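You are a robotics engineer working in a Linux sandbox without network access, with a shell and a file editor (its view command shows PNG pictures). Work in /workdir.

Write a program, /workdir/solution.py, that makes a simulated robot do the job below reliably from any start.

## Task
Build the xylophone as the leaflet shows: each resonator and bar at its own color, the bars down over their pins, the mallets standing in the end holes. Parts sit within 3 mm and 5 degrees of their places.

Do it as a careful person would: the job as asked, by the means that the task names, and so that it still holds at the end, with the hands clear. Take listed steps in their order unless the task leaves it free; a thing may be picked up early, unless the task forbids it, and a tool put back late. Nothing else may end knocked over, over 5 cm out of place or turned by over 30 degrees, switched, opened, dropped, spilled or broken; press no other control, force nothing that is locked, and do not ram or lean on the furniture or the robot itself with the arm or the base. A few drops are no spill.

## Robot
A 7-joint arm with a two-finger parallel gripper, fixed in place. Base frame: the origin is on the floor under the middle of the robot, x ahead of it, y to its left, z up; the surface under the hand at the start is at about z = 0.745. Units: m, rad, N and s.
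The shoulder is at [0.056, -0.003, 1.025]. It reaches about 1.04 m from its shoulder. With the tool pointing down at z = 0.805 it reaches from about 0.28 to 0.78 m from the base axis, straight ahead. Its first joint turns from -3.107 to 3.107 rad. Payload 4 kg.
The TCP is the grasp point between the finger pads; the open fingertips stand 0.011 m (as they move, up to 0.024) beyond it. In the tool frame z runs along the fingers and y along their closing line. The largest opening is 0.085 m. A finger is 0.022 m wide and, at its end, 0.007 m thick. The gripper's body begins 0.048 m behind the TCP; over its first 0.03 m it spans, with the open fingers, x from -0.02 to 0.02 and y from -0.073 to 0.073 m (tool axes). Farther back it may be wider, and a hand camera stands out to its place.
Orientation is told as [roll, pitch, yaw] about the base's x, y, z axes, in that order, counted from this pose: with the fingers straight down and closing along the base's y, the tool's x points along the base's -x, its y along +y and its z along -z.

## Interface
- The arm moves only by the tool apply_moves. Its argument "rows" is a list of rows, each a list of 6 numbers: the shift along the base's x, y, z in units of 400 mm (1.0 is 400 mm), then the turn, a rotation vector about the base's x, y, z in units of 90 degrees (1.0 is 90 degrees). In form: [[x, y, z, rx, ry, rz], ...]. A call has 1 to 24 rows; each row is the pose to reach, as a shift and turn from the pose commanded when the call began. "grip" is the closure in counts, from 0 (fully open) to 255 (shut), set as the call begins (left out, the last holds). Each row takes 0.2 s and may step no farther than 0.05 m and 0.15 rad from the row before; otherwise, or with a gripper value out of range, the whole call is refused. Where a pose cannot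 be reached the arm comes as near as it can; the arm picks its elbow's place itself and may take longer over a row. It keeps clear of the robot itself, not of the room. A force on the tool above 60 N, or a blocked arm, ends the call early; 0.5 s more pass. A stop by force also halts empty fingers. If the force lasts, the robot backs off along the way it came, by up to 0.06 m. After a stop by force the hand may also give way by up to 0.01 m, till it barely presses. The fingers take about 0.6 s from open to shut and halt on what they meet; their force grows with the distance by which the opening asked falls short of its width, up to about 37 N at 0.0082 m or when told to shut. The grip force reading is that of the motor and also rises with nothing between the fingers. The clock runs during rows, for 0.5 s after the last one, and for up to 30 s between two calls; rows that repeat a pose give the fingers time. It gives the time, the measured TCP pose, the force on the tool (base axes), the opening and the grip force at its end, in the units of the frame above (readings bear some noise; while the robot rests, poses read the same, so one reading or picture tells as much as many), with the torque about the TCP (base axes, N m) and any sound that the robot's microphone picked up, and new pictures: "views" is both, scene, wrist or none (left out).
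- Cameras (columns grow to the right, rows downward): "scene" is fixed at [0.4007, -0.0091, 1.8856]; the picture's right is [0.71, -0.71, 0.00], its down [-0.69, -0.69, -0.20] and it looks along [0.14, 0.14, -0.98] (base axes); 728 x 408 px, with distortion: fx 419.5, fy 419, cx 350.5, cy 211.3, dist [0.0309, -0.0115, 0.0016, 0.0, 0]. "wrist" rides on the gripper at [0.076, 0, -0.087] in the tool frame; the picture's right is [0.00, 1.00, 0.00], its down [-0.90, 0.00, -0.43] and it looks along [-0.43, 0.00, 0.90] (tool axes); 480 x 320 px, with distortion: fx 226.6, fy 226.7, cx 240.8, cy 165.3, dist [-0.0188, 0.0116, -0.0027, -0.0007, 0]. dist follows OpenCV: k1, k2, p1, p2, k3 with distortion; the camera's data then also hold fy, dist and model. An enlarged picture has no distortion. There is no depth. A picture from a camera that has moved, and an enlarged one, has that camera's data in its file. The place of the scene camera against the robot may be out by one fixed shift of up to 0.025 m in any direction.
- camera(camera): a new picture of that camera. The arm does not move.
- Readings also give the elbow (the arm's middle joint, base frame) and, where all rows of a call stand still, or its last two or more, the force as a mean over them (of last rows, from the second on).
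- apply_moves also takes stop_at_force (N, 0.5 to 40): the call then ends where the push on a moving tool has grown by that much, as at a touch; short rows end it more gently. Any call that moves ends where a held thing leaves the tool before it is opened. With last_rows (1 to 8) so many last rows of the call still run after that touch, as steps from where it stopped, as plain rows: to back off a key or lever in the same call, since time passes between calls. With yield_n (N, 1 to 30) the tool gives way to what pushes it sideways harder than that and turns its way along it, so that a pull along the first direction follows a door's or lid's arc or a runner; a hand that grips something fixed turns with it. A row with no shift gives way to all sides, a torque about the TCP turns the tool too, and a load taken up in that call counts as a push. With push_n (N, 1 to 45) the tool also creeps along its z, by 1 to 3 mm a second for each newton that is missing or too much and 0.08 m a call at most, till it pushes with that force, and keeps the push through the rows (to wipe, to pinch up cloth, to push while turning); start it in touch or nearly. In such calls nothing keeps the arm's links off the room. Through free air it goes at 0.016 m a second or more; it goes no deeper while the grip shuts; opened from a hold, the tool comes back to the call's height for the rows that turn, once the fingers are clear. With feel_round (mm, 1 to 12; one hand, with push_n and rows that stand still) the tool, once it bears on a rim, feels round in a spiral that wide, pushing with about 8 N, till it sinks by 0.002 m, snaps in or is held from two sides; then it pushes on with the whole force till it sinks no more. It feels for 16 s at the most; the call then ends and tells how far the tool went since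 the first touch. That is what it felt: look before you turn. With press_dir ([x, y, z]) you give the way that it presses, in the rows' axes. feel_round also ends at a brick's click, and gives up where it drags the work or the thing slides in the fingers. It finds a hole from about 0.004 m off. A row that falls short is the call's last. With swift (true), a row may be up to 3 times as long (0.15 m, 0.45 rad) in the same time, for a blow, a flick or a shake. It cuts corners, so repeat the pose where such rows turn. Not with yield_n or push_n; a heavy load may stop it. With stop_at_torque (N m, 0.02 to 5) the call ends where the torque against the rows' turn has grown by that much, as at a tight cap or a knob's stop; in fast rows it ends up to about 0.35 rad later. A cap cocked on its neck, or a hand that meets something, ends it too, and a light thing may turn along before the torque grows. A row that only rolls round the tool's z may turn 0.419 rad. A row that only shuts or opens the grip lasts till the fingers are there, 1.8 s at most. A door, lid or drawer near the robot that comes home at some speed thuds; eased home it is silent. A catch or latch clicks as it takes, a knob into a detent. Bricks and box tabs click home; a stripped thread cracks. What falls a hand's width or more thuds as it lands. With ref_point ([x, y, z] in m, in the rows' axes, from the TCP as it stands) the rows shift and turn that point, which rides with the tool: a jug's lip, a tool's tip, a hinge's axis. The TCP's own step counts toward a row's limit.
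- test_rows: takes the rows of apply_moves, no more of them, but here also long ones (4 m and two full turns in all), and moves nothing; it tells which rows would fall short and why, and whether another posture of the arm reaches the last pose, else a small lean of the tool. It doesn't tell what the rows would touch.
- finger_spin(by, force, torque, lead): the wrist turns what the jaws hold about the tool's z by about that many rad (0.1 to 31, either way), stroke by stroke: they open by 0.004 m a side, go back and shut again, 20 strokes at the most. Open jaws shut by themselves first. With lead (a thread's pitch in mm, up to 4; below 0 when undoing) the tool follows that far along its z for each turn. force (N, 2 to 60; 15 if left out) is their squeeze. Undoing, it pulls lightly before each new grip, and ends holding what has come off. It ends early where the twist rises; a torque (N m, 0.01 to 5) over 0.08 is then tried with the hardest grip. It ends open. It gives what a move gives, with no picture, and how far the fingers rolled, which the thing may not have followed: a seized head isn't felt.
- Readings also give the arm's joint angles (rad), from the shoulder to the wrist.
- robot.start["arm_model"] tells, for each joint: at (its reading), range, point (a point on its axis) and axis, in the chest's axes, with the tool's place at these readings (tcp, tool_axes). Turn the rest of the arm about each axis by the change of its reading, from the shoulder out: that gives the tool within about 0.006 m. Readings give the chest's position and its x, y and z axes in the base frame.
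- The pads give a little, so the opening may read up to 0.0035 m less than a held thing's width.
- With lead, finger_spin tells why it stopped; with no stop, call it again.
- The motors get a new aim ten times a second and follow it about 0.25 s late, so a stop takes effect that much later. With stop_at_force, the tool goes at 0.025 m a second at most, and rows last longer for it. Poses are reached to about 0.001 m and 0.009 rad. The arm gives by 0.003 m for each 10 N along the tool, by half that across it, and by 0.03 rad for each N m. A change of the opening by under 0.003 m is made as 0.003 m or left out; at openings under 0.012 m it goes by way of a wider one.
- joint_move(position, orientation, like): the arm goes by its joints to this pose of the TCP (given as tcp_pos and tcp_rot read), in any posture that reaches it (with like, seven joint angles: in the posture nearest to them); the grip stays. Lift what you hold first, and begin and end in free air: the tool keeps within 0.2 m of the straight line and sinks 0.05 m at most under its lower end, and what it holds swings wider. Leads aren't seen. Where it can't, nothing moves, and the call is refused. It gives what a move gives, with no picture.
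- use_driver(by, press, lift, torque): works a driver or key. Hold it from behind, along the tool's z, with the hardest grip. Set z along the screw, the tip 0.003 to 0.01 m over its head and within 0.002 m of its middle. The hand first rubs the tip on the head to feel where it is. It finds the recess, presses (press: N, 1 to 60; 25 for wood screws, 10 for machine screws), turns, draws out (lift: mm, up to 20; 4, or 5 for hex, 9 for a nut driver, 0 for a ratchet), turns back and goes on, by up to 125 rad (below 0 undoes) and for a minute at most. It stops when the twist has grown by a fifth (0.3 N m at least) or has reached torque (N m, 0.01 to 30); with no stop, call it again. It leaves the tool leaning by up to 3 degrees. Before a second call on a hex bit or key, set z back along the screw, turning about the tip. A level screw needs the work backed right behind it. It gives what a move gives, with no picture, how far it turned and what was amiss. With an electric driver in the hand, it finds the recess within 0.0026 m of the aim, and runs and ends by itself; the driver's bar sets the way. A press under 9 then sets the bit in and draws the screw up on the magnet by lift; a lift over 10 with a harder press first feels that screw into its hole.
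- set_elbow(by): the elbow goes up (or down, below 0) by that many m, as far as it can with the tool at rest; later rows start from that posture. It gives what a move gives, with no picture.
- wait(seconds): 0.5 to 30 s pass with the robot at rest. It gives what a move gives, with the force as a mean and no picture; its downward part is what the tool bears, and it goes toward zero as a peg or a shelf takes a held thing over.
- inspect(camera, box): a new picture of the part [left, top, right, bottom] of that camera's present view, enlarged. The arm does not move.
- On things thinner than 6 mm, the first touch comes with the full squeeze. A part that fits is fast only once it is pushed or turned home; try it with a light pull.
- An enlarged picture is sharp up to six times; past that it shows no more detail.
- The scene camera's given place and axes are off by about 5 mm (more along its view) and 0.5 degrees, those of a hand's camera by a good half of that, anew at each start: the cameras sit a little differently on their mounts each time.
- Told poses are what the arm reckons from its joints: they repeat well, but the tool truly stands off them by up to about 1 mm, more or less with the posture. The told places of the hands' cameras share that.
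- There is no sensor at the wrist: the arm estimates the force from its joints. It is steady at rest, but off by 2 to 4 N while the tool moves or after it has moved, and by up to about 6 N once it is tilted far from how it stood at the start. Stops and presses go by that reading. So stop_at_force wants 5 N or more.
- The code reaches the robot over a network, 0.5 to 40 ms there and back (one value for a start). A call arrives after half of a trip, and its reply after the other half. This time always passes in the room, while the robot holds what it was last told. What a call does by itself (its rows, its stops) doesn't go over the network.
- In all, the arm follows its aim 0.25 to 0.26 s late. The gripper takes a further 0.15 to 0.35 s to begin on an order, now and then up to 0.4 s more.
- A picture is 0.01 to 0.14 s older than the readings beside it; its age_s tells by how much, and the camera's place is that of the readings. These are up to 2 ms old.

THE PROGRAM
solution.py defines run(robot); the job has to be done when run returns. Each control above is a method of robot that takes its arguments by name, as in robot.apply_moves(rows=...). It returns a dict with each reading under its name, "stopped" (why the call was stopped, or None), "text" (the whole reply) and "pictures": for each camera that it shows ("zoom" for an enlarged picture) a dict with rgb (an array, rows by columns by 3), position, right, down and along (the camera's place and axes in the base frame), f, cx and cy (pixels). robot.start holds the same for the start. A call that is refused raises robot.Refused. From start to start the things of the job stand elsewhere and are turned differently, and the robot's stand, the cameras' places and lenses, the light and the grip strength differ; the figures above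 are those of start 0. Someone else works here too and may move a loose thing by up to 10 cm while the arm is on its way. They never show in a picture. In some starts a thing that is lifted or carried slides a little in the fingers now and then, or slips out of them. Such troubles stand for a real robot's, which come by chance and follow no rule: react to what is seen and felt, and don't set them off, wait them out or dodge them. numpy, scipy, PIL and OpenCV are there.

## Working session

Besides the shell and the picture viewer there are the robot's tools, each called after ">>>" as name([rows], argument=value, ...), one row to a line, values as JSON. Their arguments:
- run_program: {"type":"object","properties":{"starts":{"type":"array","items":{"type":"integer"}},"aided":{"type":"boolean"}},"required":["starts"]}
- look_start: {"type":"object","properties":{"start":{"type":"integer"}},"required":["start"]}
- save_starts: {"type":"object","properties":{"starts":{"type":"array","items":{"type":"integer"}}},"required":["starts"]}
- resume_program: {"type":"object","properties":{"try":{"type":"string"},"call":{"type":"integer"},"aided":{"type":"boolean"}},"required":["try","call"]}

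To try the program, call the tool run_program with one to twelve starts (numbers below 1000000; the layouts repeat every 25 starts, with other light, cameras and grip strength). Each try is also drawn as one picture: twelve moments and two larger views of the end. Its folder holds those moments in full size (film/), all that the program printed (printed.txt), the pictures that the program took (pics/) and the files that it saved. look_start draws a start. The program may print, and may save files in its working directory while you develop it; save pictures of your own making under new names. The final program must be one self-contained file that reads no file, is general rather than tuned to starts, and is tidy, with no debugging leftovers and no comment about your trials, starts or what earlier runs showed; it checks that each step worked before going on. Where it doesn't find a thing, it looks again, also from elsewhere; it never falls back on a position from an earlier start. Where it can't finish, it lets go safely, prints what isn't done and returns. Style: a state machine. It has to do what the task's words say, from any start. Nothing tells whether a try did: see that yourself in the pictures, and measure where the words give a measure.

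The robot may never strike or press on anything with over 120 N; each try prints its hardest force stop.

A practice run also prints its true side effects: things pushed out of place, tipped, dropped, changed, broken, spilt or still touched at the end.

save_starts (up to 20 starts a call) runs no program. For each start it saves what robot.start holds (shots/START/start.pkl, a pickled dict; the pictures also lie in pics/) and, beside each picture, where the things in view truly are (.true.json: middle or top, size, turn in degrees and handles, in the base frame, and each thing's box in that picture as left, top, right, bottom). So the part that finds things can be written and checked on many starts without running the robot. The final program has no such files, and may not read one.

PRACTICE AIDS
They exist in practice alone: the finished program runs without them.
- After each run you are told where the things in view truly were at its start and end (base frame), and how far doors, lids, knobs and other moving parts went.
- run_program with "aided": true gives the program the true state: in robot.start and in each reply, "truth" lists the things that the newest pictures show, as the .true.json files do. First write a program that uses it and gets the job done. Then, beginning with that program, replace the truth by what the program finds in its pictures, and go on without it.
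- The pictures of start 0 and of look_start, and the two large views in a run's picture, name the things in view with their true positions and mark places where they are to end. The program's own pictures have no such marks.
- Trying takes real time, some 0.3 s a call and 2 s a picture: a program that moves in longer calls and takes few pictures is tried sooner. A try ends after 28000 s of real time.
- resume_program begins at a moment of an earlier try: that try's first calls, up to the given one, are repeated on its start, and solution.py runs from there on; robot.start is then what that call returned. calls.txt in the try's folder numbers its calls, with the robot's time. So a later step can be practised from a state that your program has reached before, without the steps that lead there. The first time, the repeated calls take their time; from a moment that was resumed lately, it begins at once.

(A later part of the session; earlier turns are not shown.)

View /workdir/pics/a.png

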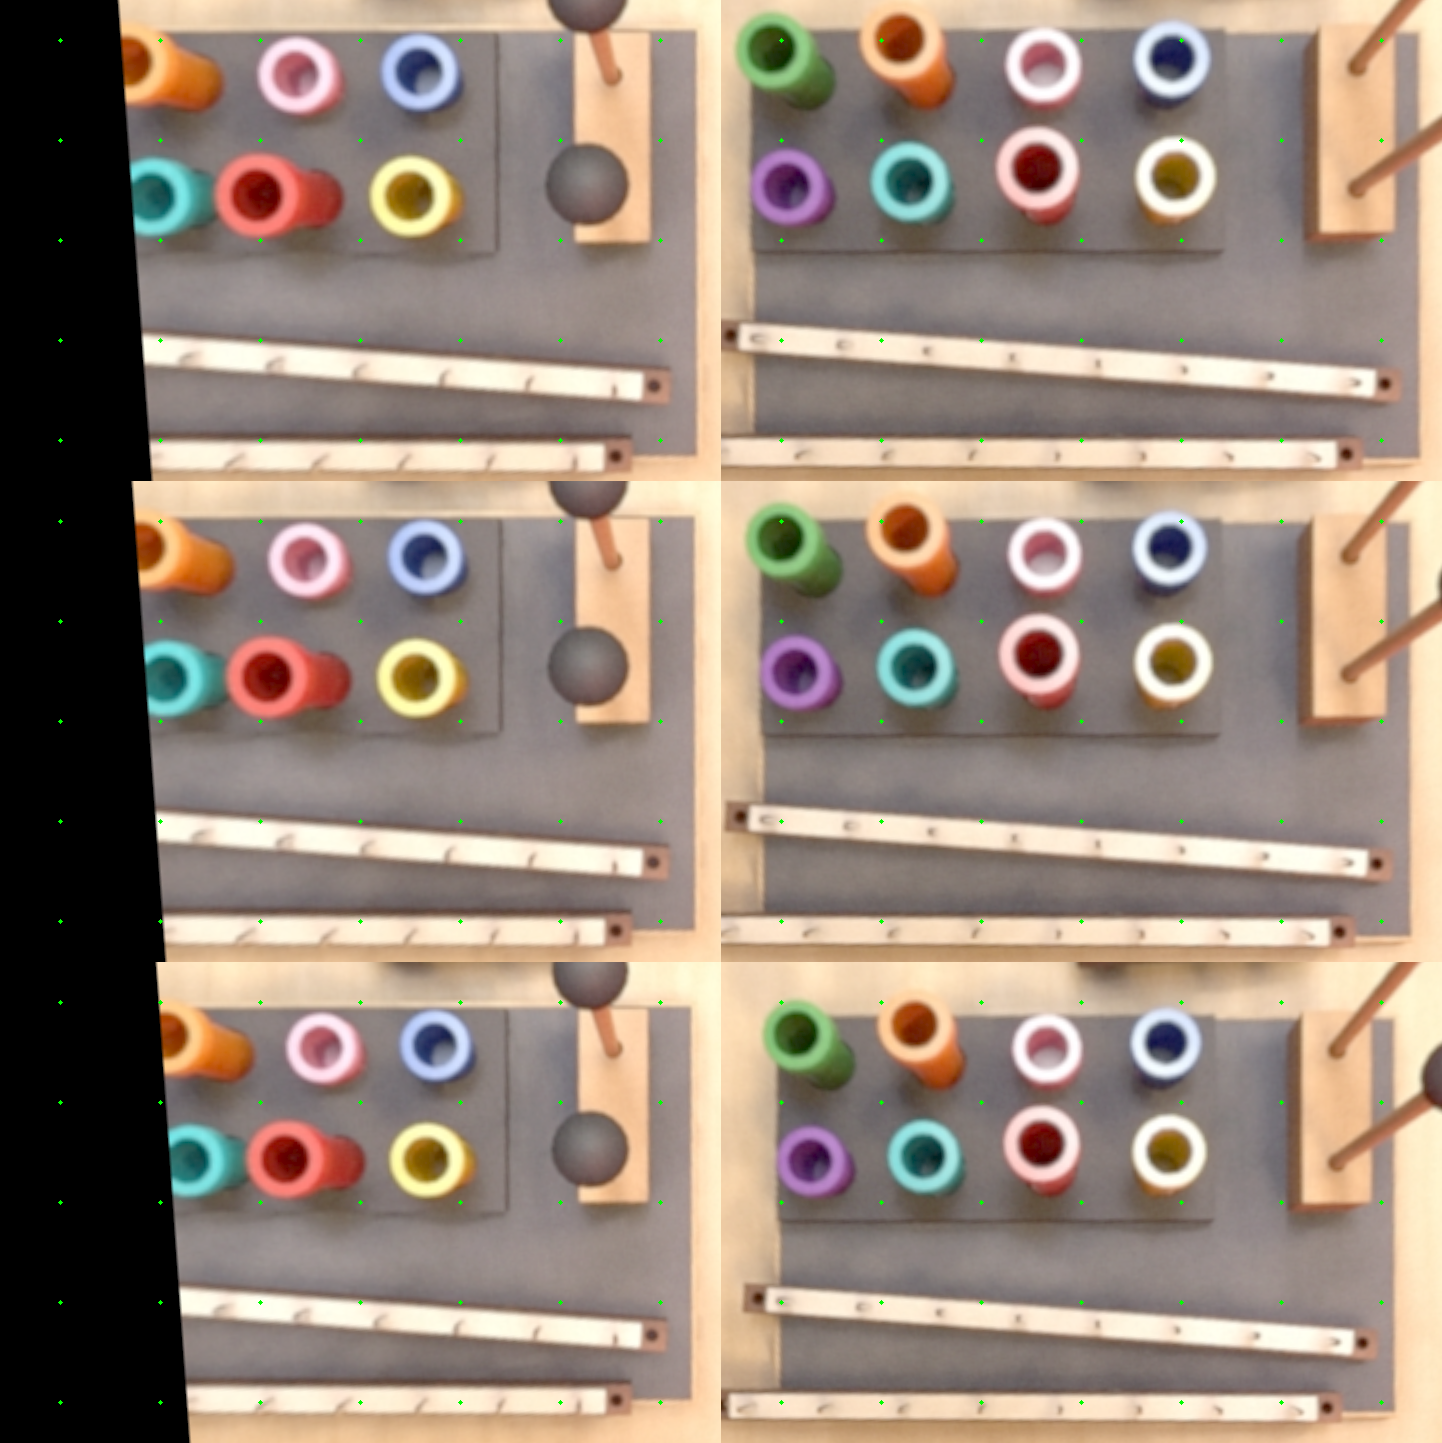

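```bash
cd /workdir/dev && wc -l src/*.py && cat src/00* src/05_dev.py src/10_base.py src/15_vision.py
```

```text
   49 src/05_dev.py
  271 src/10_base.py
  344 src/15_vision.py
  125 src/20_arm.py
   58 src/30_frame.py
  303 src/40_parts.py
  105 src/50_scene.py
  124 src/60_plan.py
  380 src/70_build.py
 1759 total
import pickle, time  #D
PICS, RECS = [], []  #D
LOGF = None  #D
def log(*items):  #D
    def text(x):  #D
        if isinstance(x, Pose): return "<%.1f %.1f %.1f y%.1f t%.1f>" % (*x.t * 1e3, x.yaw / DEG, x.tilt / DEG)  #D
        if isinstance(x, tuple): return " ".join(map(text, x))  #D
        if isinstance(x, (float, np.floating)): return "%.2f" % x  #D
        if isinstance(x, np.ndarray): return str(x.round(1).tolist())  #D
        return str(x)  #D
    print(text(items), file=LOGF, flush=True)  #D
SNAPS, RESUME = {}, None  #D
class Counted:  #D
    calls = 0  #D
    def __init__(self, robot):  #D
        self.inner, self.Refused, self.start = robot, robot.Refused, robot.start  #D
        if RESUME: self.start = pickle.load(open(RESUME[0], "rb"))["snaps"]["start"]  #D
        SNAPS["start"] = {k: self.start[k] for k in ("pictures", "arm_model", "tcp_pos", "tcp_rot", "finger_gap", "time_s")}  #D
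    def __getattr__(self, name):  #D
        def call(**k):  #D
            Counted.calls += 1  #D
            return getattr(self.inner, name)(**k)  #D
        return call  #D
def frozen(x):  #D
    if isinstance(x, Pose): return ("Pose", x.t.copy(), x.R.copy())  #D
    if isinstance(x, Box): return ("Box", frozen(x.pose), x.half)  #D
    if isinstance(x, list): return [frozen(i) for i in x]  #D
    return x  #D
def thawed(x):  #D
    if isinstance(x, tuple) and x and isinstance(x[0], str): return Pose(*x[1:]) if x[0] == "Pose" else Box(thawed(x[1]), x[2])  #D
    if isinstance(x, list): return [thawed(i) for i in x]  #D
    return x  #D
def snapshot(b, state):  #D
    if state.name in ("CHOOSE", "LOCATE", "RECOVER", "REVIEW") and not b.held:  #D
        s = b.scene  #D
        SNAPS[Counted.calls] = dict(state=state.name, part=b.part and s.parts.index(b.part), mount=frozen(b.arm.mount), aim=frozen(b.arm.aim),  #D
            reading={k: v for k, v in b.arm.reading.items() if k != "pictures"}, frame=frozen(s.frame), fixtures=frozen(s.fixtures), bare=s.bare,  #D
            parts=[(frozen(p.pose), frozen(p.seat)) for p in s.parts])  #D
def thaw_scene(s, d):  #D
    s.frame, s.fixtures, s.bare = thawed(d["frame"]), thawed(d["fixtures"]), d["bare"]  #D
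    for p, (pose, seat) in zip(s.parts, d["parts"]): p.pose, p.seat = thawed(pose), thawed(seat)  #D
def resumed(b):  #D
    if RESUME:  #D
        d = pickle.load(open(RESUME[0], "rb"))["snaps"][RESUME[1]]  #D
        Counted.calls = RESUME[1]  #D
        thaw_scene(b.scene, d)  #D
        b.arm.mount, b.arm.aim, b.arm.reading, b.surveys = thawed(d["mount"]), thawed(d["aim"]), d["reading"], 1  #D
        b.part = None if d["part"] is None else b.scene.parts[d["part"]]  #D
        return State[d["state"]]  #D
"""Builds the xylophone as its leaflet shows: resonators, pin rails, bars, mallets.

Every part is found in the hand camera's pictures by fitting a model of its edges. It is
looked at again just before it is gripped, measured in the fingers, lowered onto its place
under a force limit and checked there.
"""
from dataclasses import dataclass
from enum import Enum, auto
from functools import cached_property, lru_cache
from itertools import product

import cv2
import numpy as np
from scipy.ndimage import gaussian_filter1d
from scipy.optimize import least_squares
from scipy.spatial import cKDTree
from scipy.spatial.transform import Rotation

MM = 1e-3
DEG = np.pi / 180
EX, EY, EZ = np.eye(3)

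# ---------------------------------------------------------------- the kit (m)
# The frame's axes lie in the middle of its deck: x from red to pink, y to the back, z up.
TABLE_Z = 0.745
TRAY_HALF, TRAY_HEIGHT = (0.165, 0.105), 0.010
DECK_HEIGHT = 0.085
DECK_Z = TABLE_Z + DECK_HEIGHT
DECK_HALF = (0.162, 0.056)
FRAME_HALF = (0.195, 0.066)
NOTE_X = (np.arange(8) - 3.5) * 0.040
MARK_HALF, MARK_Y = (0.0127, 0.0046), 0.0245
SOCKET_RADIUS = 0.0132
DOWEL_X, DOWEL_HEIGHT, RAIL_Y = 0.159, 0.012, 0.043
END_HOLE_X, END_HOLE_RADIUS = 0.180, 0.0045
LEAFLET_HALF, LEAFLET_HEIGHT, LEAFLET_LEAN = 0.205, 0.34, 28 * DEG

COLOURS = ("red", "orange", "yellow", "green", "teal", "blue", "purple", "pink")
LETTERS = "CDEFGABC"
PAINT = np.array([(200, 48, 45), (250, 125, 42), (235, 185, 50), (70, 125, 52),
                  (45, 135, 122), (52, 72, 138), (112, 55, 128), (245, 130, 152)])
WOOD = (205, 130, 68)
# hue and its spread (degrees), saturation from pale to full, least brightness
PAINT_RANGE = ((2, 7, 0.40, 0.65, 0.12), (19, 8, 0.62, 0.85, 0.20), (41, 9, 0.45, 0.70, 0.20),
               (105, 35, 0.18, 0.33, 0.08), (182, 22, 0.20, 0.35, 0.08), (227, 16, 0.22, 0.38, 0.08),
               (283, 28, 0.22, 0.38, 0.08), (340, 15, 0.15, 0.30, 0.35))

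# ---------------------------------------------------------------- the robot (m)
SHOULDER = np.array([0.058, 0.0, 1.025])
UPPER_ARM, FOREARM, WRIST_TO_TCP = 0.421, 0.314, 0.310
REACH = (0.27, 0.722)
HOVER = 0.05


# ================================================================ geometry
def turn(axis, angle=1.0):
    return cv2.Rodrigues(np.asarray(axis, float) * angle)[0]


def rotvec(R):
    return Rotation.from_matrix(R).as_rotvec()


def unit(v):
    return v / np.maximum(np.linalg.norm(v, axis=-1, keepdims=True), 1e-12)


def wrap(angle):
    return (angle + np.pi) % (2 * np.pi) - np.pi


def bearing(v):
    return np.arctan2(v[1], v[0])


def level(angle):
    return np.array([np.cos(angle), np.sin(angle), 0.0])


def swing(a, b):
    """The least rotation that takes direction a to direction b."""
    axis = np.cross(a, b)
    return turn(unit(axis), np.arctan2(np.linalg.norm(axis), np.dot(a, b)))


class Pose:
    """A rigid transform; `pose @ other` chains poses or maps rows of points."""

    def __init__(self, t=(0, 0, 0), R=np.eye(3)):
        self.t, self.R = np.array(t, float), np.array(R, float)

    def __matmul__(self, other):
        if isinstance(other, Pose):
            return Pose(self.R @ other.t + self.t, self.R @ other.R)
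        return np.asarray(other) @ self.R.T + self.t

    @property
    def inv(self):
        return Pose(-self.t @ self.R, self.R.T)

    @property
    def yaw(self):
        return bearing(self.R[:, 0])

    @property
    def tilt(self):
        return np.arccos(np.clip(self.R[2, 2], -1, 1))

    def shifted(self, by):
        return Pose(self.t + by, self.R)

    def nudged(self, step, axes=None):
        """Shifted by step[:3] and turned by step[3:], both in the given axes or its own."""
        axes = self.R if axes is None else axes
        return Pose(self.t + axes @ step[:3], turn(axes @ step[3:]) @ self.R)


def ramp(value, start, end):
    return np.clip((value - start) / (end - start), 0, 1)


def flat(position, yaw=0.0):
    return Pose(position, turn(EZ, yaw))


def down(heading, lean=(0, 0, 0)):
    """Tool axes: fingers down, the camera's side toward `heading`, then turned by `lean`."""
    return turn(lean) @ turn(EZ, heading) @ np.diag([1.0, -1.0, -1.0])


def wrist_of(tool):
    return tool.t - WRIST_TO_TCP * tool.R[:, 2]


def wrist_angles(tool):
    """How far the wrist bends and twists for this pose, with the elbow up."""
    arm = wrist_of(tool) - SHOULDER
    span = np.linalg.norm(arm)
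    corner = np.arccos(np.clip((span ** 2 + FOREARM ** 2 - UPPER_ARM ** 2) / (2 * span * FOREARM), -1, 1))
    slope = np.arcsin(arm[2] / span) - corner
    x, y, z = (np.cos(slope) * level(bearing(arm)) + np.sin(slope) * EZ) @ tool.R
    return np.arccos(np.clip(z, -1, 1)), np.arctan2(y, x)


def heading_and_lean(pose):
    """Undoes `down`; the heading is counted the way round that the wrist can take."""
    tip = swing(-EZ, pose.R[:, 2])
    near = bearing(wrist_of(pose) - SHOULDER) + wrist_angles(pose)[1]
    return near + wrap(bearing(tip.T @ pose.R[:, 0]) - near), rotvec(tip)


def in_reach(tool):
    bend, twist = wrist_angles(tool)
    return (REACH[0] < np.linalg.norm(wrist_of(tool) - SHOULDER) < REACH[1]
            and 12 * DEG < bend < 118 * DEG and abs(twist) < 160 * DEG)


def within_reach(tool):
    """The pose, drawn toward the shoulder or pushed from it as far as the arm needs."""
    arm = wrist_of(tool) - SHOULDER
    near, far = (np.sqrt(max(r * r - arm[2] ** 2, 0.05)) for r in REACH)
    span = np.hypot(*arm[:2])
    return tool.shifted(level(bearing(arm)) * (np.clip(span, near + 0.01, far - 0.005) - span))


def between(a, b, step=0.04, twist=0.13):
    """Poses from a (left out) to b, close enough together to be rows."""
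    (head_a, lean_a), (head_b, lean_b) = heading_and_lean(a), heading_and_lean(b)
    angle = abs(head_b - head_a) + np.linalg.norm(lean_b - lean_a)
    count = int(np.ceil(max(np.linalg.norm(b.t - a.t) / step, angle / twist, 1)))
    return [Pose(a.t + s * (b.t - a.t),
                 down(head_a + s * (head_b - head_a), lean_a + s * (lean_b - lean_a)))
            for s in np.arange(1, count + 1) / count]


def chain(start, *legs, twist=0.13):
    """Rows from the start along (target, step) legs."""
    poses = [start]
    for target, step in legs:
        poses += between(poses[-1], target, step, twist)
    return poses[1:]


@dataclass
class Box:
    """A `light` box slides aside when the sloping back of a finger meets it."""
    pose: Pose
    half: np.ndarray
    light: bool = False

    @staticmethod
    def spanning(low, high):
        low, high = np.array(low), np.array(high)
        return Box(Pose((low + high) / 2), np.abs(high - low) / 2)

    def distance(self, points):
        out = np.abs(self.pose.inv @ points) - self.half
        return np.linalg.norm(np.maximum(out, 0), axis=-1) + np.minimum(out.max(axis=-1), 0)

    def hides(self, eye, points):
        start = self.pose.inv @ eye
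        ray = self.pose.inv @ points - start + 1e-12
        ends = np.stack([(-self.half - start) / ray, (self.half - start) / ray])
        enter, leave = ends.min(axis=0).max(axis=-1), ends.max(axis=0).min(axis=-1)
        return (enter < leave) & (enter < 1) & (leave > 0)

    def placed(self, pose):
        return Box(pose @ self.pose, self.half, self.light)

    def grown(self, by):
        return Box(self.pose, self.half + by)

    def corners(self):
        return self.pose @ (self.half * np.array(list(product((-1, 1), repeat=3))))

    @cached_property
    def bounds(self):
        extent = np.abs(self.pose.R) @ self.half
        return self.pose.t - extent, self.pose.t + extent

    def surface(self, spacing):
        ticks = [np.linspace(-h, h, int(2 * h / spacing) + 2) for h in self.half]
        points = np.stack(np.meshgrid(*ticks), axis=-1).reshape(-1, 3)
        return self.pose @ points[np.any(np.abs(points) > self.half - 1e-9, axis=1)]


def clearance(points, boxes, margins=0.0, enough=0.03):
    """The least distance of the points from the boxes, less the points' margins."""
    margins = np.broadcast_to(margins, len(points))
    low, high = points.min(axis=0) - enough, points.max(axis=0) + enough
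    least = enough
    for box in boxes:
        if np.all(box.bounds[0] < high) and np.all(box.bounds[1] > low):
            near = points[:, 2] < box.bounds[1][2] + enough
            least = (box.distance(points[near]) - margins[near]).min(initial=least)
    return least


# ================================================================ the hand's shape
def tip_depth(gap):
    """How far the fingertips stand beyond the TCP."""
    return np.interp(gap, [0.015, 0.025, 0.031, 0.041, 0.052, 0.070, 0.085],
                     [0.024, 0.0237, 0.023, 0.022, 0.0204, 0.016, 0.0105])


def finger_boxes(gap):
    tip, inner = tip_depth(gap), gap / 2
    shapes = [(0.011, inner, inner + 0.0072, tip - 0.038, tip),
              (0.008, inner + 0.007, inner + 0.0112, tip - 0.045, tip - 0.0045),
              (0.008, inner + 0.011, inner + 0.0135, tip - 0.045, tip - 0.007),
              (0.015, inner + 0.001, inner + 0.028, tip - 0.060, tip - 0.037),
              (0.020, inner + 0.002, 0.057 + gap / 5, -0.085, tip - 0.052)]
    return [Box.spanning((-x, side * y0, z0), (x, side * y1, z1))
            for x, y0, y1, z0, z1 in shapes for side in (-1, 1)]


BODY_BOXES = [Box.spanning((-0.020, -0.040, -0.075), (0.020, 0.040, -0.048)),
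              Box.spanning((-0.038, -0.043, -0.150), (0.038, 0.043, -0.075)),
              Box.spanning((-0.046, -0.046, -0.350), (0.046, 0.046, -0.150)),
              Box.spanning((0.040, -0.024, -0.125), (0.104, 0.024, -0.074)),
              Box.spanning((0.046, -0.046, -0.205), (0.100, 0.046, -0.160))]


@lru_cache
def hand_points(millimetres):
    """Points on the hand at an opening, and the room that each wants around it."""
    boxes = finger_boxes(millimetres * MM) + BODY_BOXES
    spacing = [0.006] * 6 + [0.012] * 4 + [0.02] * 5
    margin = [0.0] * 6 + [0.003] * 4 + [0.008] * 5
    points = [box.surface(step) for box, step in zip(boxes, spacing)]
    return np.concatenate(points), np.repeat(margin, [len(p) for p in points])


# ================================================================ pictures
def to_lab(rgb):
    return cv2.cvtColor(np.asarray(rgb, np.float32) / 255, cv2.COLOR_RGB2Lab)


def told_camera(picture):
    axes = np.column_stack([picture[name] for name in ("right", "down", "along")])
    return Pose(picture["position"], Rotation.from_matrix(axes).as_matrix())


class View:
    """A picture without distortion, with the true pose of its camera."""

    def __init__(self, picture, camera, tool=None, gap=0.0):
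        self.rgb = picture["rgb"]
        self.lab = to_lab(self.rgb)
        smooth = cv2.GaussianBlur(self.rgb.astype(np.float32) / 255, (0, 0), 0.7)
        self.hue, self.saturation, self.value = cv2.split(cv2.cvtColor(smooth, cv2.COLOR_RGB2HSV))
        self.f, self.centre = picture["f"], np.array([picture["cx"], picture["cy"]])
        self.camera, self.tool = camera, tool
        self.size = np.array(self.rgb.shape[1::-1])
        self.screens = [box.placed(tool) for box in finger_boxes(gap)] if tool else []
        self.clear = 1 - self.covered_by(self.screens)

    def project(self, points):
        local = self.camera.inv @ points
        return self.f * local[..., :2] / np.maximum(local[..., 2:], 1e-3) + self.centre

    def covered_by(self, boxes):
        mask = np.zeros(self.rgb.shape[:2], np.float32)
        for box in boxes:
            pixels = np.clip(self.project(box.corners()), -9999, 9999).round().astype(np.int32)
            cv2.fillConvexPoly(mask, cv2.convexHull(pixels), 1.0)
        return mask

    def frames(self, points, border):
        pixels = self.project(points)
        return np.all((pixels > border) & (pixels < self.size - 1 - border), axis=-1)

    def sees(self, points, screens=()):
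        seen = self.frames(points, 5)
        for box in [*self.screens, *screens]:
            seen &= ~box.hides(self.camera.t, points)
        return seen

    def read(self, pixels, image, border=cv2.BORDER_CONSTANT):
        """Values of the image at a two-dimensional array of pixel positions."""
        return cv2.remap(image, pixels.astype(np.float32), None, cv2.INTER_LINEAR, borderMode=border)

    def pixel_size(self, point):
        return (self.camera.inv @ point)[2] / self.f

    def hue_near(self, hue, spread):
        return ramp(np.abs(np.abs(np.abs(self.hue - hue) - 180) - 180), 1.5 * spread, 0.7 * spread)

    @cached_property
    def paints(self):
        """For each note, how much each pixel looks like its paint."""
        return [self.hue_near(hue, spread) * ramp(self.saturation, pale, full) * ramp(self.value, dark, 1.6 * dark)
                for hue, spread, pale, full, dark in PAINT_RANGE]

    @cached_property
    def wooden(self):
        return (self.hue_near(28, 16) > 0.5) & (np.abs(self.saturation - 0.46) < 0.26) & (self.value > 0.4)

    def grey(self, darkest, lightest):
        """How grey each pixel is beside the table's wood, within shares of the wood's brightness."""
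        wood = self.wooden if self.wooden.any() else ~self.wooden
        light = self.value / np.median(self.value[wood])
        return (ramp(self.saturation / np.median(self.saturation[wood]), 0.85, 0.6)
                * (light > darkest) * (light < lightest))


def stands_out(image, size, limit):
    """How much brighter each pixel is than its neighbourhood, from -0.5 to 0.5."""
    light = np.log(image + 0.03)
    return np.clip((light - cv2.blur(light, (size, size))) / limit, -1, 1) / 2


def grid_on(pose, half, step):
    """A grid of points on the xy plane of a pose; x runs along the rows."""
    x, y = (np.arange(-round(h / step), round(h / step) + 1) * step for h in half)
    return pose @ np.stack([*np.meshgrid(x, y), np.zeros((len(y), len(x)))], axis=-1)


class Survey:
    """Views of a patch of the table, merged on level planes to search for shapes."""
    STEP = 2 * MM

    def __init__(self, views, middle, half, known=()):
        self.views, self.yaw = views, middle.yaw
        self.grid = grid_on(flat([*middle.t[:2], 0], self.yaw), half, self.STEP)
        self.open = [view.clear for view in views]
        self.pass_over(known)

    def pass_over(self, boxes):
        """Leaves things that are already accounted for out of later searches."""
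        self.open = [mask * (1 - view.covered_by(boxes)) for view, mask in zip(self.views, self.open)]

    def plan(self, feature, z):
        """The mean of feature(view) on the grid at height z."""
        ground = self.ground(z)
        corners = np.array([(0, 0), (-1, 0), (-1, -1), (0, -1)]) % ground.shape[1::-1]
        total = np.zeros((*ground.shape[:2], 2), np.float32)
        for view, mask in zip(self.views, self.open):
            local = view.camera.inv @ ground[corners[:, 1], corners[:, 0]]
            pixels = view.f * local[:, :2] / local[:, 2:] + view.centre
            warp = cv2.getPerspectiveTransform(np.float32(pixels), np.float32(corners))
            total += cv2.warpPerspective(np.float32(np.dstack([feature(view) * mask, mask])), warp,
                                         ground.shape[1::-1])
        return total[..., 0] / np.maximum(total[..., 1], 0.5)

    def ground(self, z):
        return self.grid + z * EZ

    def search(self, clues, z, size, yaws=(0.0,), count=2, apart=0.02):
        """The poses of the best matches at height z; a clue is a feature and its pattern(x, y)."""
        plans = [self.plan(feature, z) for feature, _ in clues]
        ground, local = self.ground(z), grid_on(Pose(), (size, size), self.STEP)
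        best, best_yaw = np.full(plans[0].shape, -np.inf), np.zeros(plans[0].shape)
        for yaw in yaws:
            x, y, _ = np.moveaxis(flat((0, 0, 0), yaw).inv @ local, -1, 0)
            score = sum(cv2.filter2D(plan, -1, np.float32(pattern(x, y)), borderType=cv2.BORDER_CONSTANT)
                        for plan, (_, pattern) in zip(plans, clues))
            best_yaw[score > best] = yaw
            best = np.maximum(best, score)
        matches = []
        for _ in range(count):
            at = np.unravel_index(best.argmax(), best.shape)
            if best[at] > 0.1:
                matches.append(flat(ground[at], self.yaw + best_yaw[at]))
            best[np.linalg.norm(ground - ground[at], axis=-1) < apart] = -np.inf
        return matches


def contrast(inside, *outsides):
    """A pattern that gives the mean over `inside` less the means over the `outsides`."""
    return inside / inside.sum() - sum(part / part.sum() for part in outsides) / max(len(outsides), 1)


def slab_pattern(long, wide, halo=0.006):
    def pattern(x, y):
        along, across = np.abs(x) - long, np.abs(y) - wide
        return contrast(ramp(np.maximum(along, across), 1 * MM, -1 * MM),
                        (along < 0) & (across > 2 * MM) & (across < halo),
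                        (across < 0) & (along > 2 * MM) & (along < halo + 2 * MM))
    return pattern


def ring_pattern(*rings):
    """The first ring against the others; each is given by its two radii."""
    def pattern(x, y):
        radius = np.hypot(x, y)
        return contrast(*(ramp(radius, inner - MM, inner + MM) * ramp(radius, outer + MM, outer - MM)
                          for inner, outer in rings))
    return pattern


# ================================================================ fitting models to edges
@dataclass
class Edges:
    """Points on the borders of even faces, with the way along and the way into the face."""
    points: np.ndarray
    along: np.ndarray
    inward: np.ndarray
    face: np.ndarray

    @staticmethod
    def of(points, along, inward):
        along, inward = (np.broadcast_to(v, points.shape) for v in (along, inward))
        return Edges(points, along, inward, np.zeros(len(points), int))

    @staticmethod
    def joined(pieces, one_face=False):
        """All the pieces; their faces stay apart unless they are to count as one."""
        pieces = [piece for piece in pieces if len(piece.points)] or [NO_EDGES]
        firsts = np.cumsum([0] + [piece.face.max(initial=0) + 1 for piece in pieces])
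        faces = np.concatenate([piece.face + first for piece, first in zip(pieces, firsts)])
        columns = zip(*((piece.points, piece.along, piece.inward) for piece in pieces))
        return Edges(*map(np.concatenate, columns), faces * (not one_face))

    def __getitem__(self, keep):
        return Edges(self.points[keep], self.along[keep], self.inward[keep], self.face[keep])

    def placed(self, pose):
        return Edges(pose @ self.points, self.along @ pose.R.T, self.inward @ pose.R.T, self.face)


NO_EDGES = Edges.of(np.zeros((0, 3)), EX, EY)


def line(a, b, inward, count):
    a, b = np.array(a, float), np.array(b, float)
    share = (np.arange(count)[:, None] + 0.5) / count
    return Edges.of(a + share * (b - a), unit(b - a), inward)


def oblong(centre, half, counts):
    pieces = []
    for side in (-1, 1):
        for along, across, long, wide, count in ((EX, EY, half[0], half[1], counts[0]),
                                                 (EY, EX, half[1], half[0], counts[1])):
            middle, reach = centre + side * wide * across, (long - 1 * MM) * along
            pieces.append(line(middle - reach, middle + reach, -side * across, count))
    return Edges.joined(pieces, one_face=True)


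def circle(centre, radius, count, hole=False, middle=0.0, spread=np.pi):
    angle = middle + ((np.arange(count) + 0.5) / count * 2 - 1) * spread
    out = np.column_stack([np.cos(angle), np.sin(angle), np.zeros(count)])
    return Edges.of(centre + radius * out, np.cross(EZ, out), out if hole else -out)


def flanks(eye, half, top, bottom, counts):
    """The lower borders of those sides of a block that show broadly from the eye."""
    pieces = []
    for across, along, count in ((1, 0, counts[0]), (0, 1, counts[1])):
        out, reach = np.eye(3)[across] * np.sign(eye[across]), np.eye(3)[along] * half[along]
        middle = out * half[across] + bottom * EZ
        if unit(eye - middle) @ out * (top - bottom) > 2.5 * MM:
            pieces.append(line(middle - reach, middle + reach, EZ, count))
    return Edges.joined(pieces)


def wall(eye, radius, low, high, count, foot=np.zeros(3)):
    """The two outlines of an upright cylinder's wall."""
    sight = eye - foot
    spread = np.arccos(radius / max(np.hypot(*sight[:2]), radius))
    outs = [level(bearing(sight) + side * spread) for side in (-1, 1) if spread > 0.5]
    return Edges.joined([line(foot + radius * out + low * EZ, foot + radius * out + high * EZ, -out, count)
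                         for out in outs])


def rim(eye, radius, z, inward, count):
    """The arc where the near side of an upright cylinder's wall ends."""
    spread = np.arccos(radius / max(np.hypot(*eye[:2]), radius))
    arc = circle(z * EZ, radius, count * (spread > 0.5), middle=bearing(eye), spread=0.8 * spread)
    return Edges.of(arc.points, arc.along, inward * EZ)


def clear_of_disc(edges, eye, radius, z):
    """The edges that a level disc on the z axis does not hide."""
    ray = eye - edges.points
    share = (z - edges.points[:, 2]) / ray[:, 2]
    crossing = edges.points + share[:, None] * ray
    return edges[(share < 0) | (share > 1) | (np.hypot(*crossing[:, :2].T) > radius)]


def find_edges(view, edges, reach):
    """Looks across each edge for where its face's colour ends: places, normals, strengths."""
    at = view.project(edges.points)
    along = unit(view.project(edges.points + 0.1 * MM * edges.along) - at)
    normal = along[:, ::-1] * (1, -1)
    inside = view.project(edges.points + 0.1 * MM * edges.inward) - at
    normal *= np.where((normal * inside).sum(axis=1) > 0, -1, 1)[:, None]
    pad = 6
    offsets = np.arange(-np.ceil(2 * reach) - pad, np.ceil(2 * reach) + pad + 1) / 2
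    across = at[:, None] + normal[:, None] * offsets[:, None]
    profile = sum(view.read(across + k * along[:, None], view.lab, cv2.BORDER_REPLICATE)
                  for k in (-1, 0, 1)) / 3
    slope = 2 * np.linalg.norm(gaussian_filter1d(profile, 1.7, axis=1, order=1), axis=2)
    before = np.roll(profile, 4, axis=1)
    usual = np.zeros((len(at), 3))
    sample = len(offsets) // 2 - int(min(reach, 3)) - 4
    for face in np.unique(edges.face):
        usual[edges.face == face] = np.median(profile[edges.face == face, sample], axis=0)
    odd = np.linalg.norm((before - usual[:, None]) * (0.7, 1, 1), axis=2)
    peak = (slope >= np.roll(slope, 1, axis=1)) & (slope > np.roll(slope, -1, axis=1))
    merit = peak * np.sqrt(slope) / (1 + (odd / 10) ** 2) / (1 + (offsets / reach) ** 2)
    rows, best = np.arange(len(at)), merit[:, pad:-pad].argmax(axis=1) + pad
    left, top, right = (slope[rows, best + k] for k in (-1, 0, 1))
    fine = np.clip((left - right) / (2 * np.minimum(left - 2 * top + right, -1e-6)), -0.5, 0.5)
    strength = ramp(top, 0.8, 2.8) * peak[rows, best] * (odd[rows, best] < 30)
    return at + normal * (offsets[best] + fine / 2)[:, None], normal, strength


@dataclass
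class Fit:
    pose: Pose
    support: float = 0.0
    count: int = 0


def fit(views, model, start, sigma, reach, screens=(), axes=None):
    """The pose near `start` at which the model's edges lie on those of the views.

    `model(eye)` gives the edges that show from a point in the model's axes; `sigma` is how far
    the start may be off, along and about the given axes or its own.
    """
    sigma = np.maximum(np.array(sigma, float), 1e-7)
    step, support, count = np.zeros(6), 0.0, 0
    for search in (reach, reach / 2, 1 * MM, 1 * MM):
        pose, found = start.nudged(step, axes), []
        for view in views:
            if view.frames(pose.t, -600):
                edges = model(pose.inv @ view.camera.t)
                edges = edges[view.sees(pose @ edges.points, screens)]
                if len(edges.points):
                    world = edges.placed(pose)
                    pixels = max(search / view.pixel_size(world.points.mean(axis=0)), 2.0)
                    found.append((view, edges.points, pixels, *find_edges(view, world, pixels)))
        count = sum(len(entry[1]) for entry in found)
        if count < 12:
            return Fit(pose)
        strength = np.concatenate([entry[5] for entry in found])
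        window = np.concatenate([np.full(len(entry[1]), entry[2]) for entry in found])

        def misses(trial):
            moved = start.nudged(trial, axes)
            return np.concatenate([((view.project(moved @ points) - at) * normal).sum(axis=1)
                                   for view, points, _, at, normal, _ in found])

        miss = misses(step)
        slopes = np.column_stack([(misses(step + 1e-5 * e) - miss) / 1e-5 for e in np.eye(6)])
        for share in (0.6, 0.4, 0.25, 0.25):
            weight = strength / (1 + (miss / (share * window)) ** 2) ** 2 / (share * window) ** 2 / 4
            stiffness = slopes.T @ (slopes * weight[:, None]) + np.diag(sigma ** -2)
            step = step - np.linalg.solve(stiffness, slopes.T @ (weight * miss) + step / sigma ** 2)
            miss = misses(step)
        support = float(np.mean(strength * (np.abs(miss) < window / 2)))
    return Fit(start.nudged(step, axes), support, count)


def best_fit(views, model, starts, sigma, reach, screens=(), axes=None, enough=0.9):
    """The best of the fits from several starts."""
    best = Fit(starts[0])
    for start in starts:
        best = max(best, fit(views, model, start, sigma, reach, screens, axes), key=lambda f: f.support)
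        if best.support > enough:
            break
    return best


def around(pose, *distances):
    """The pose, and copies shifted to all sides by each distance."""
    return [pose] + [pose.shifted(distance * level(pose.yaw + angle))
                     for distance in distances for angle in np.arange(8) * np.pi / 4]


def leeway(shift, lift, tilt, spin):
    """A `sigma` for `fit`, from millimetres and degrees."""
    return np.r_[np.array([shift, shift, lift]) * MM, np.array([tilt, tilt, spin]) * DEG]cat: 'src/00*': No such file or directory
```

```bash
cd /workdir/dev && cat src/20_arm.py src/30_frame.py
```

```text
# ================================================================ the arm
class Setback(Exception):
    """A step did not work out."""


class Arm:
    """Moves the tool, works the fingers and takes pictures."""

    def __init__(self, robot):
        self.robot = robot
        self.reading = robot.start
        self.aim = self.tool
        lens = robot.start["pictures"]["wrist"]
        self.lens = lens["f"], np.array([lens["cx"], lens["cy"]]), np.array(lens["rgb"].shape[1::-1])
        axes = Rotation.from_matrix(np.array(robot.start["arm_model"]["tool_axes"]).T).as_matrix()
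        self.told_mount = Pose(self.tool.t, axes).inv @ told_camera(lens)
        self.mount = self.told_mount

    @property
    def tool(self):
        turned = Rotation.from_euler("xyz", self.reading["tcp_rot"]).as_matrix()
        return Pose(self.reading["tcp_pos"], turned @ down(np.pi))

    @property
    def gap(self):
        return self.reading["finger_gap"]

    def unfold(self, ahead):
        """Takes the posture with the elbow up and the wrist in the middle of its range."""
        self.follow(between(self.aim, self.aim.shifted(EZ * max(1.15 - self.aim.t[2], 0))))
        self.aim = Pose(SHOULDER * EX + 0.40 * level(ahead) + 1.12 * EZ, down(ahead))
        self.reading = self.robot.joint_move(position=self.aim.t.tolist(),
                                             orientation=[0, 0, float(wrap(ahead - np.pi))],
                                             like=[float(ahead), 0.2, 0, 1.4, 0, 1.5, 0])

    def follow(self, poses, gap=None, force=None):
        """Runs through the poses; False where a force or a joint's end stopped it."""
        options = {} if force is None else {"stop_at_force": force}
        if gap is not None:
            options["grip"] = int(np.clip(round((0.0852 - gap) / 0.000334), 0, 255))
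        while poses:
            start = self.aim
            count = next((i for i, pose in enumerate(poses[:24])
                          if np.linalg.norm(rotvec(pose.R @ start.R.T)) > 2.8), 24)
            batch, poses = poses[:count], poses[count:]
            rows = [[*(pose.t - start.t) / 0.4, *rotvec(pose.R @ start.R.T) / (np.pi / 2)]
                    for pose in batch]
            self.reading = self.robot.apply_moves(rows=np.array(rows).tolist(), **options)
            self.aim, tool = batch[-1], self.tool
            if self.reading["stopped"] or "out of reach" in self.reading["text"]: log("  stop", self.reading["stopped"] or self.reading["text"][:200], self.reading["contact_force"], (tool.t - self.aim.t) / MM)  #D
            error = tool.t - self.aim.t
            twisted = np.linalg.norm(rotvec(tool.R @ self.aim.R.T)) > 0.03
            if self.reading["stopped"] or "out of reach" in self.reading["text"]:
                way = unit(self.aim.t - start.t)
                on_line = start.t + way * np.dot(tool.t - start.t, way)
                self.aim = Pose(on_line if np.linalg.norm(on_line - tool.t) < 2 * MM else tool.t,
                                tool.R if twisted else self.aim.R)
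                return False
            if force is None:
                gain = 1.0 if np.linalg.norm(error) > 2 * MM else 0.2
                twist = rotvec(tool.R @ self.aim.R.T) * (1.0 if twisted else 0.1)
                self.aim = Pose(self.aim.t + gain * error, turn(twist) @ self.aim.R)
        return True

    def run(self, poses, gap=None, settle=2):
        if not self.follow(poses + poses[-1:] * settle, gap):
            raise Setback("the arm was stopped on its way")

    def move(self, *targets, gap=None, settle=2):
        self.run(chain(self.aim, *((target, 0.04) for target in targets)), gap, settle)

    def creep(self, *legs, force=7.0):
        """Goes slowly along (target, step) legs; False where it touched something on the way."""
        return self.follow(chain(self.aim, *legs, twist=0.03), force=force)

    def grip(self, gap):
        self.follow([self.aim] * 4, gap)
        return self.gap

    def pixels_of(self, points, tool=None):
        f, centre, _ = self.lens
        local = ((tool or self.tool) @ self.mount).inv @ np.atleast_2d(points)
        return f * local[:, :2] / np.maximum(local[:, 2:], 1e-3) + centre

    def look(self, points=None, zoom=6.0):
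        """A picture from the hand, enlarged as far as it still shows the points."""
        size = self.lens[2]
        low, high = np.zeros(2), size
        if points is not None:
            pixels = np.clip(self.pixels_of(points), 0, size)
            low, high = pixels.min(axis=0), pixels.max(axis=0)
        extent = size * min(max(((high - low + 8) / size).max(), 1 / zoom), 1.0)
        return self.look_through(np.clip((low + high - extent) / 2, 0, size - extent), extent)

    def look_through(self, corner, extent):
        box = [int(round(v)) for v in (*corner, *(np.add(corner, extent)))]
        picture = self.robot.inspect(camera="wrist", box=box)["pictures"]["zoom"]
        tool = Pose(self.tool.t, told_camera(picture).R @ self.told_mount.R.T)
        PICS.append((tool @ self.mount, tool, self.gap))  #D
        return View(picture, tool @ self.mount, tool, self.gap)

    def look_ahead(self):
        """The largest picture that the fingers stay out of."""
        size = self.lens[2]
        return self.look_through((size[0] / 6, 0), size / 1.5)

    def look_from_above(self):
        rows, columns = self.robot.start["pictures"]["scene"]["rgb"].shape[:2]
        picture = self.robot.inspect(camera="scene", box=[0, 0, columns, rows])["pictures"]["zoom"]
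        PICS.append((told_camera(picture), None, 0))  #D
        return View(picture, told_camera(picture))

    def vantage(self, point, heading, distance, lean=0.0, aside=0.0):
        """A tool pose with the point in the middle of `look_ahead`, or off it by an angle to the
        side, leaning as the reach needs."""
        outward = np.cross(level(bearing(point - SHOULDER)), EZ)
        for extra in np.arange(0, 40, 5) * DEG:
            R = turn(outward, extra) @ down(heading, np.cross(level(heading), EZ) * lean)
            sight = R @ turn(EY, -11 * DEG) @ turn(EX, aside) @ EZ
            tool = Pose(point - distance * sight - R @ self.mount.t, R)
            if np.linalg.norm(wrist_of(tool) - SHOULDER) < REACH[1]:
                break
        return within_reach(tool)


# ================================================================ finding the frame
def deck_edges(notes):
    """The colour marks of the notes, and the dark blocks at the ends of the deck."""
    marks = [oblong(np.array([NOTE_X[n], side * MARK_Y, 0]), MARK_HALF, (5, 2)) for n in notes for side in (-1, 1)]
    middle, half = (FRAME_HALF[0] + DECK_HALF[0]) / 2, ((FRAME_HALF[0] - DECK_HALF[0]) / 2, DECK_HALF[1])
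    blocks = [Edges.joined([oblong(side * middle * EX, half, (4, 12)),
                            circle(side * END_HOLE_X * EX, END_HOLE_RADIUS, 8, hole=True)], one_face=True)
              for side in (-1, 1)]
    return Edges.joined(marks + blocks)


def search_frame(view, near, half, covered):
    """The best match of the deck's colours near a point: its score and the frame's pose.

    The `covered` notes show a bar in place of their marks.
    """
    step = 3 * MM
    ground = grid_on(flat([*near[:2], DECK_Z + 0.028 * len(covered) / 8]), (half, half), step)
    chroma = view.read(view.project(ground), view.lab[..., 1:] * view.clear[..., None])
    chroma -= cv2.blur(chroma, (15, 15))
    local = grid_on(Pose(), (0.165, 0.165), step)
    paints = (to_lab([PAINT])[0] - to_lab([[WOOD]])[0])[:, 1:]
    best = (-1.0, None)
    for yaw in np.arange(0, 360, 3) * DEG:
        x, y, _ = np.moveaxis(flat((0, 0, 0), yaw).inv @ local, -1, 0)
        note = np.abs(x[..., None] - NOTE_X).argmin(axis=-1)
        painted = (np.abs(x - NOTE_X[note]) < MARK_HALF[0]) & (
            (np.abs(np.abs(y) - MARK_Y) < MARK_HALF[1]) | np.isin(note, covered))
        pattern = cv2.GaussianBlur(paints[note] * painted[..., None], (0, 0), 0.8)
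        pattern -= cv2.blur(pattern, (15, 15))
        deck = ((np.abs(x) < DECK_HALF[0]) & (np.abs(y) < 0.045)).astype(np.float32)
        match = cv2.matchTemplate(chroma, pattern * deck[..., None], cv2.TM_CCORR)
        power = cv2.matchTemplate((chroma ** 2).sum(axis=2) + 4, deck, cv2.TM_CCORR)
        score = match / np.sqrt(power * (pattern ** 2 * deck[..., None]).sum())
        row, column = np.unravel_index(score.argmax(), score.shape)
        if score[row, column] > best[0]:
            middle = len(local) // 2
            best = (float(score[row, column]), flat([*ground[row + middle, column + middle, :2], DECK_Z], yaw))
    return best


def calibrate(mount, tools, sightings, frame):
    """The camera's true mount, the frame's pose and the largest miss that is left, from the
    frame's pose in the camera at each tool pose."""
    corners = np.array([(x, y, 0) for x in (-0.14, 0.14) for y in (-0.03, 0.03)])

    def misses(x):
        true_mount, true_frame = mount.nudged(x[:6]), frame.nudged(np.r_[x[6:9], 0, 0, x[9]])
        gaps = [(tool @ true_mount @ seen) @ corners - true_frame @ corners
                for tool, seen in zip(tools, sightings)]
        return np.r_[np.ravel(gaps) / (0.7 * MM), x[:3] / (4 * MM), x[3:6] / (0.6 * DEG),
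                     (true_frame.t[2] - DECK_Z) / (1 * MM)]

    x = least_squares(misses, np.zeros(10), loss="soft_l1", x_scale=MM).x
    worst = np.abs(misses(x)[:-7]).max() * 0.7 * MM
    return mount.nudged(x[:6]), frame.nudged(np.r_[x[6:9], 0, 0, x[9]]), worst
```

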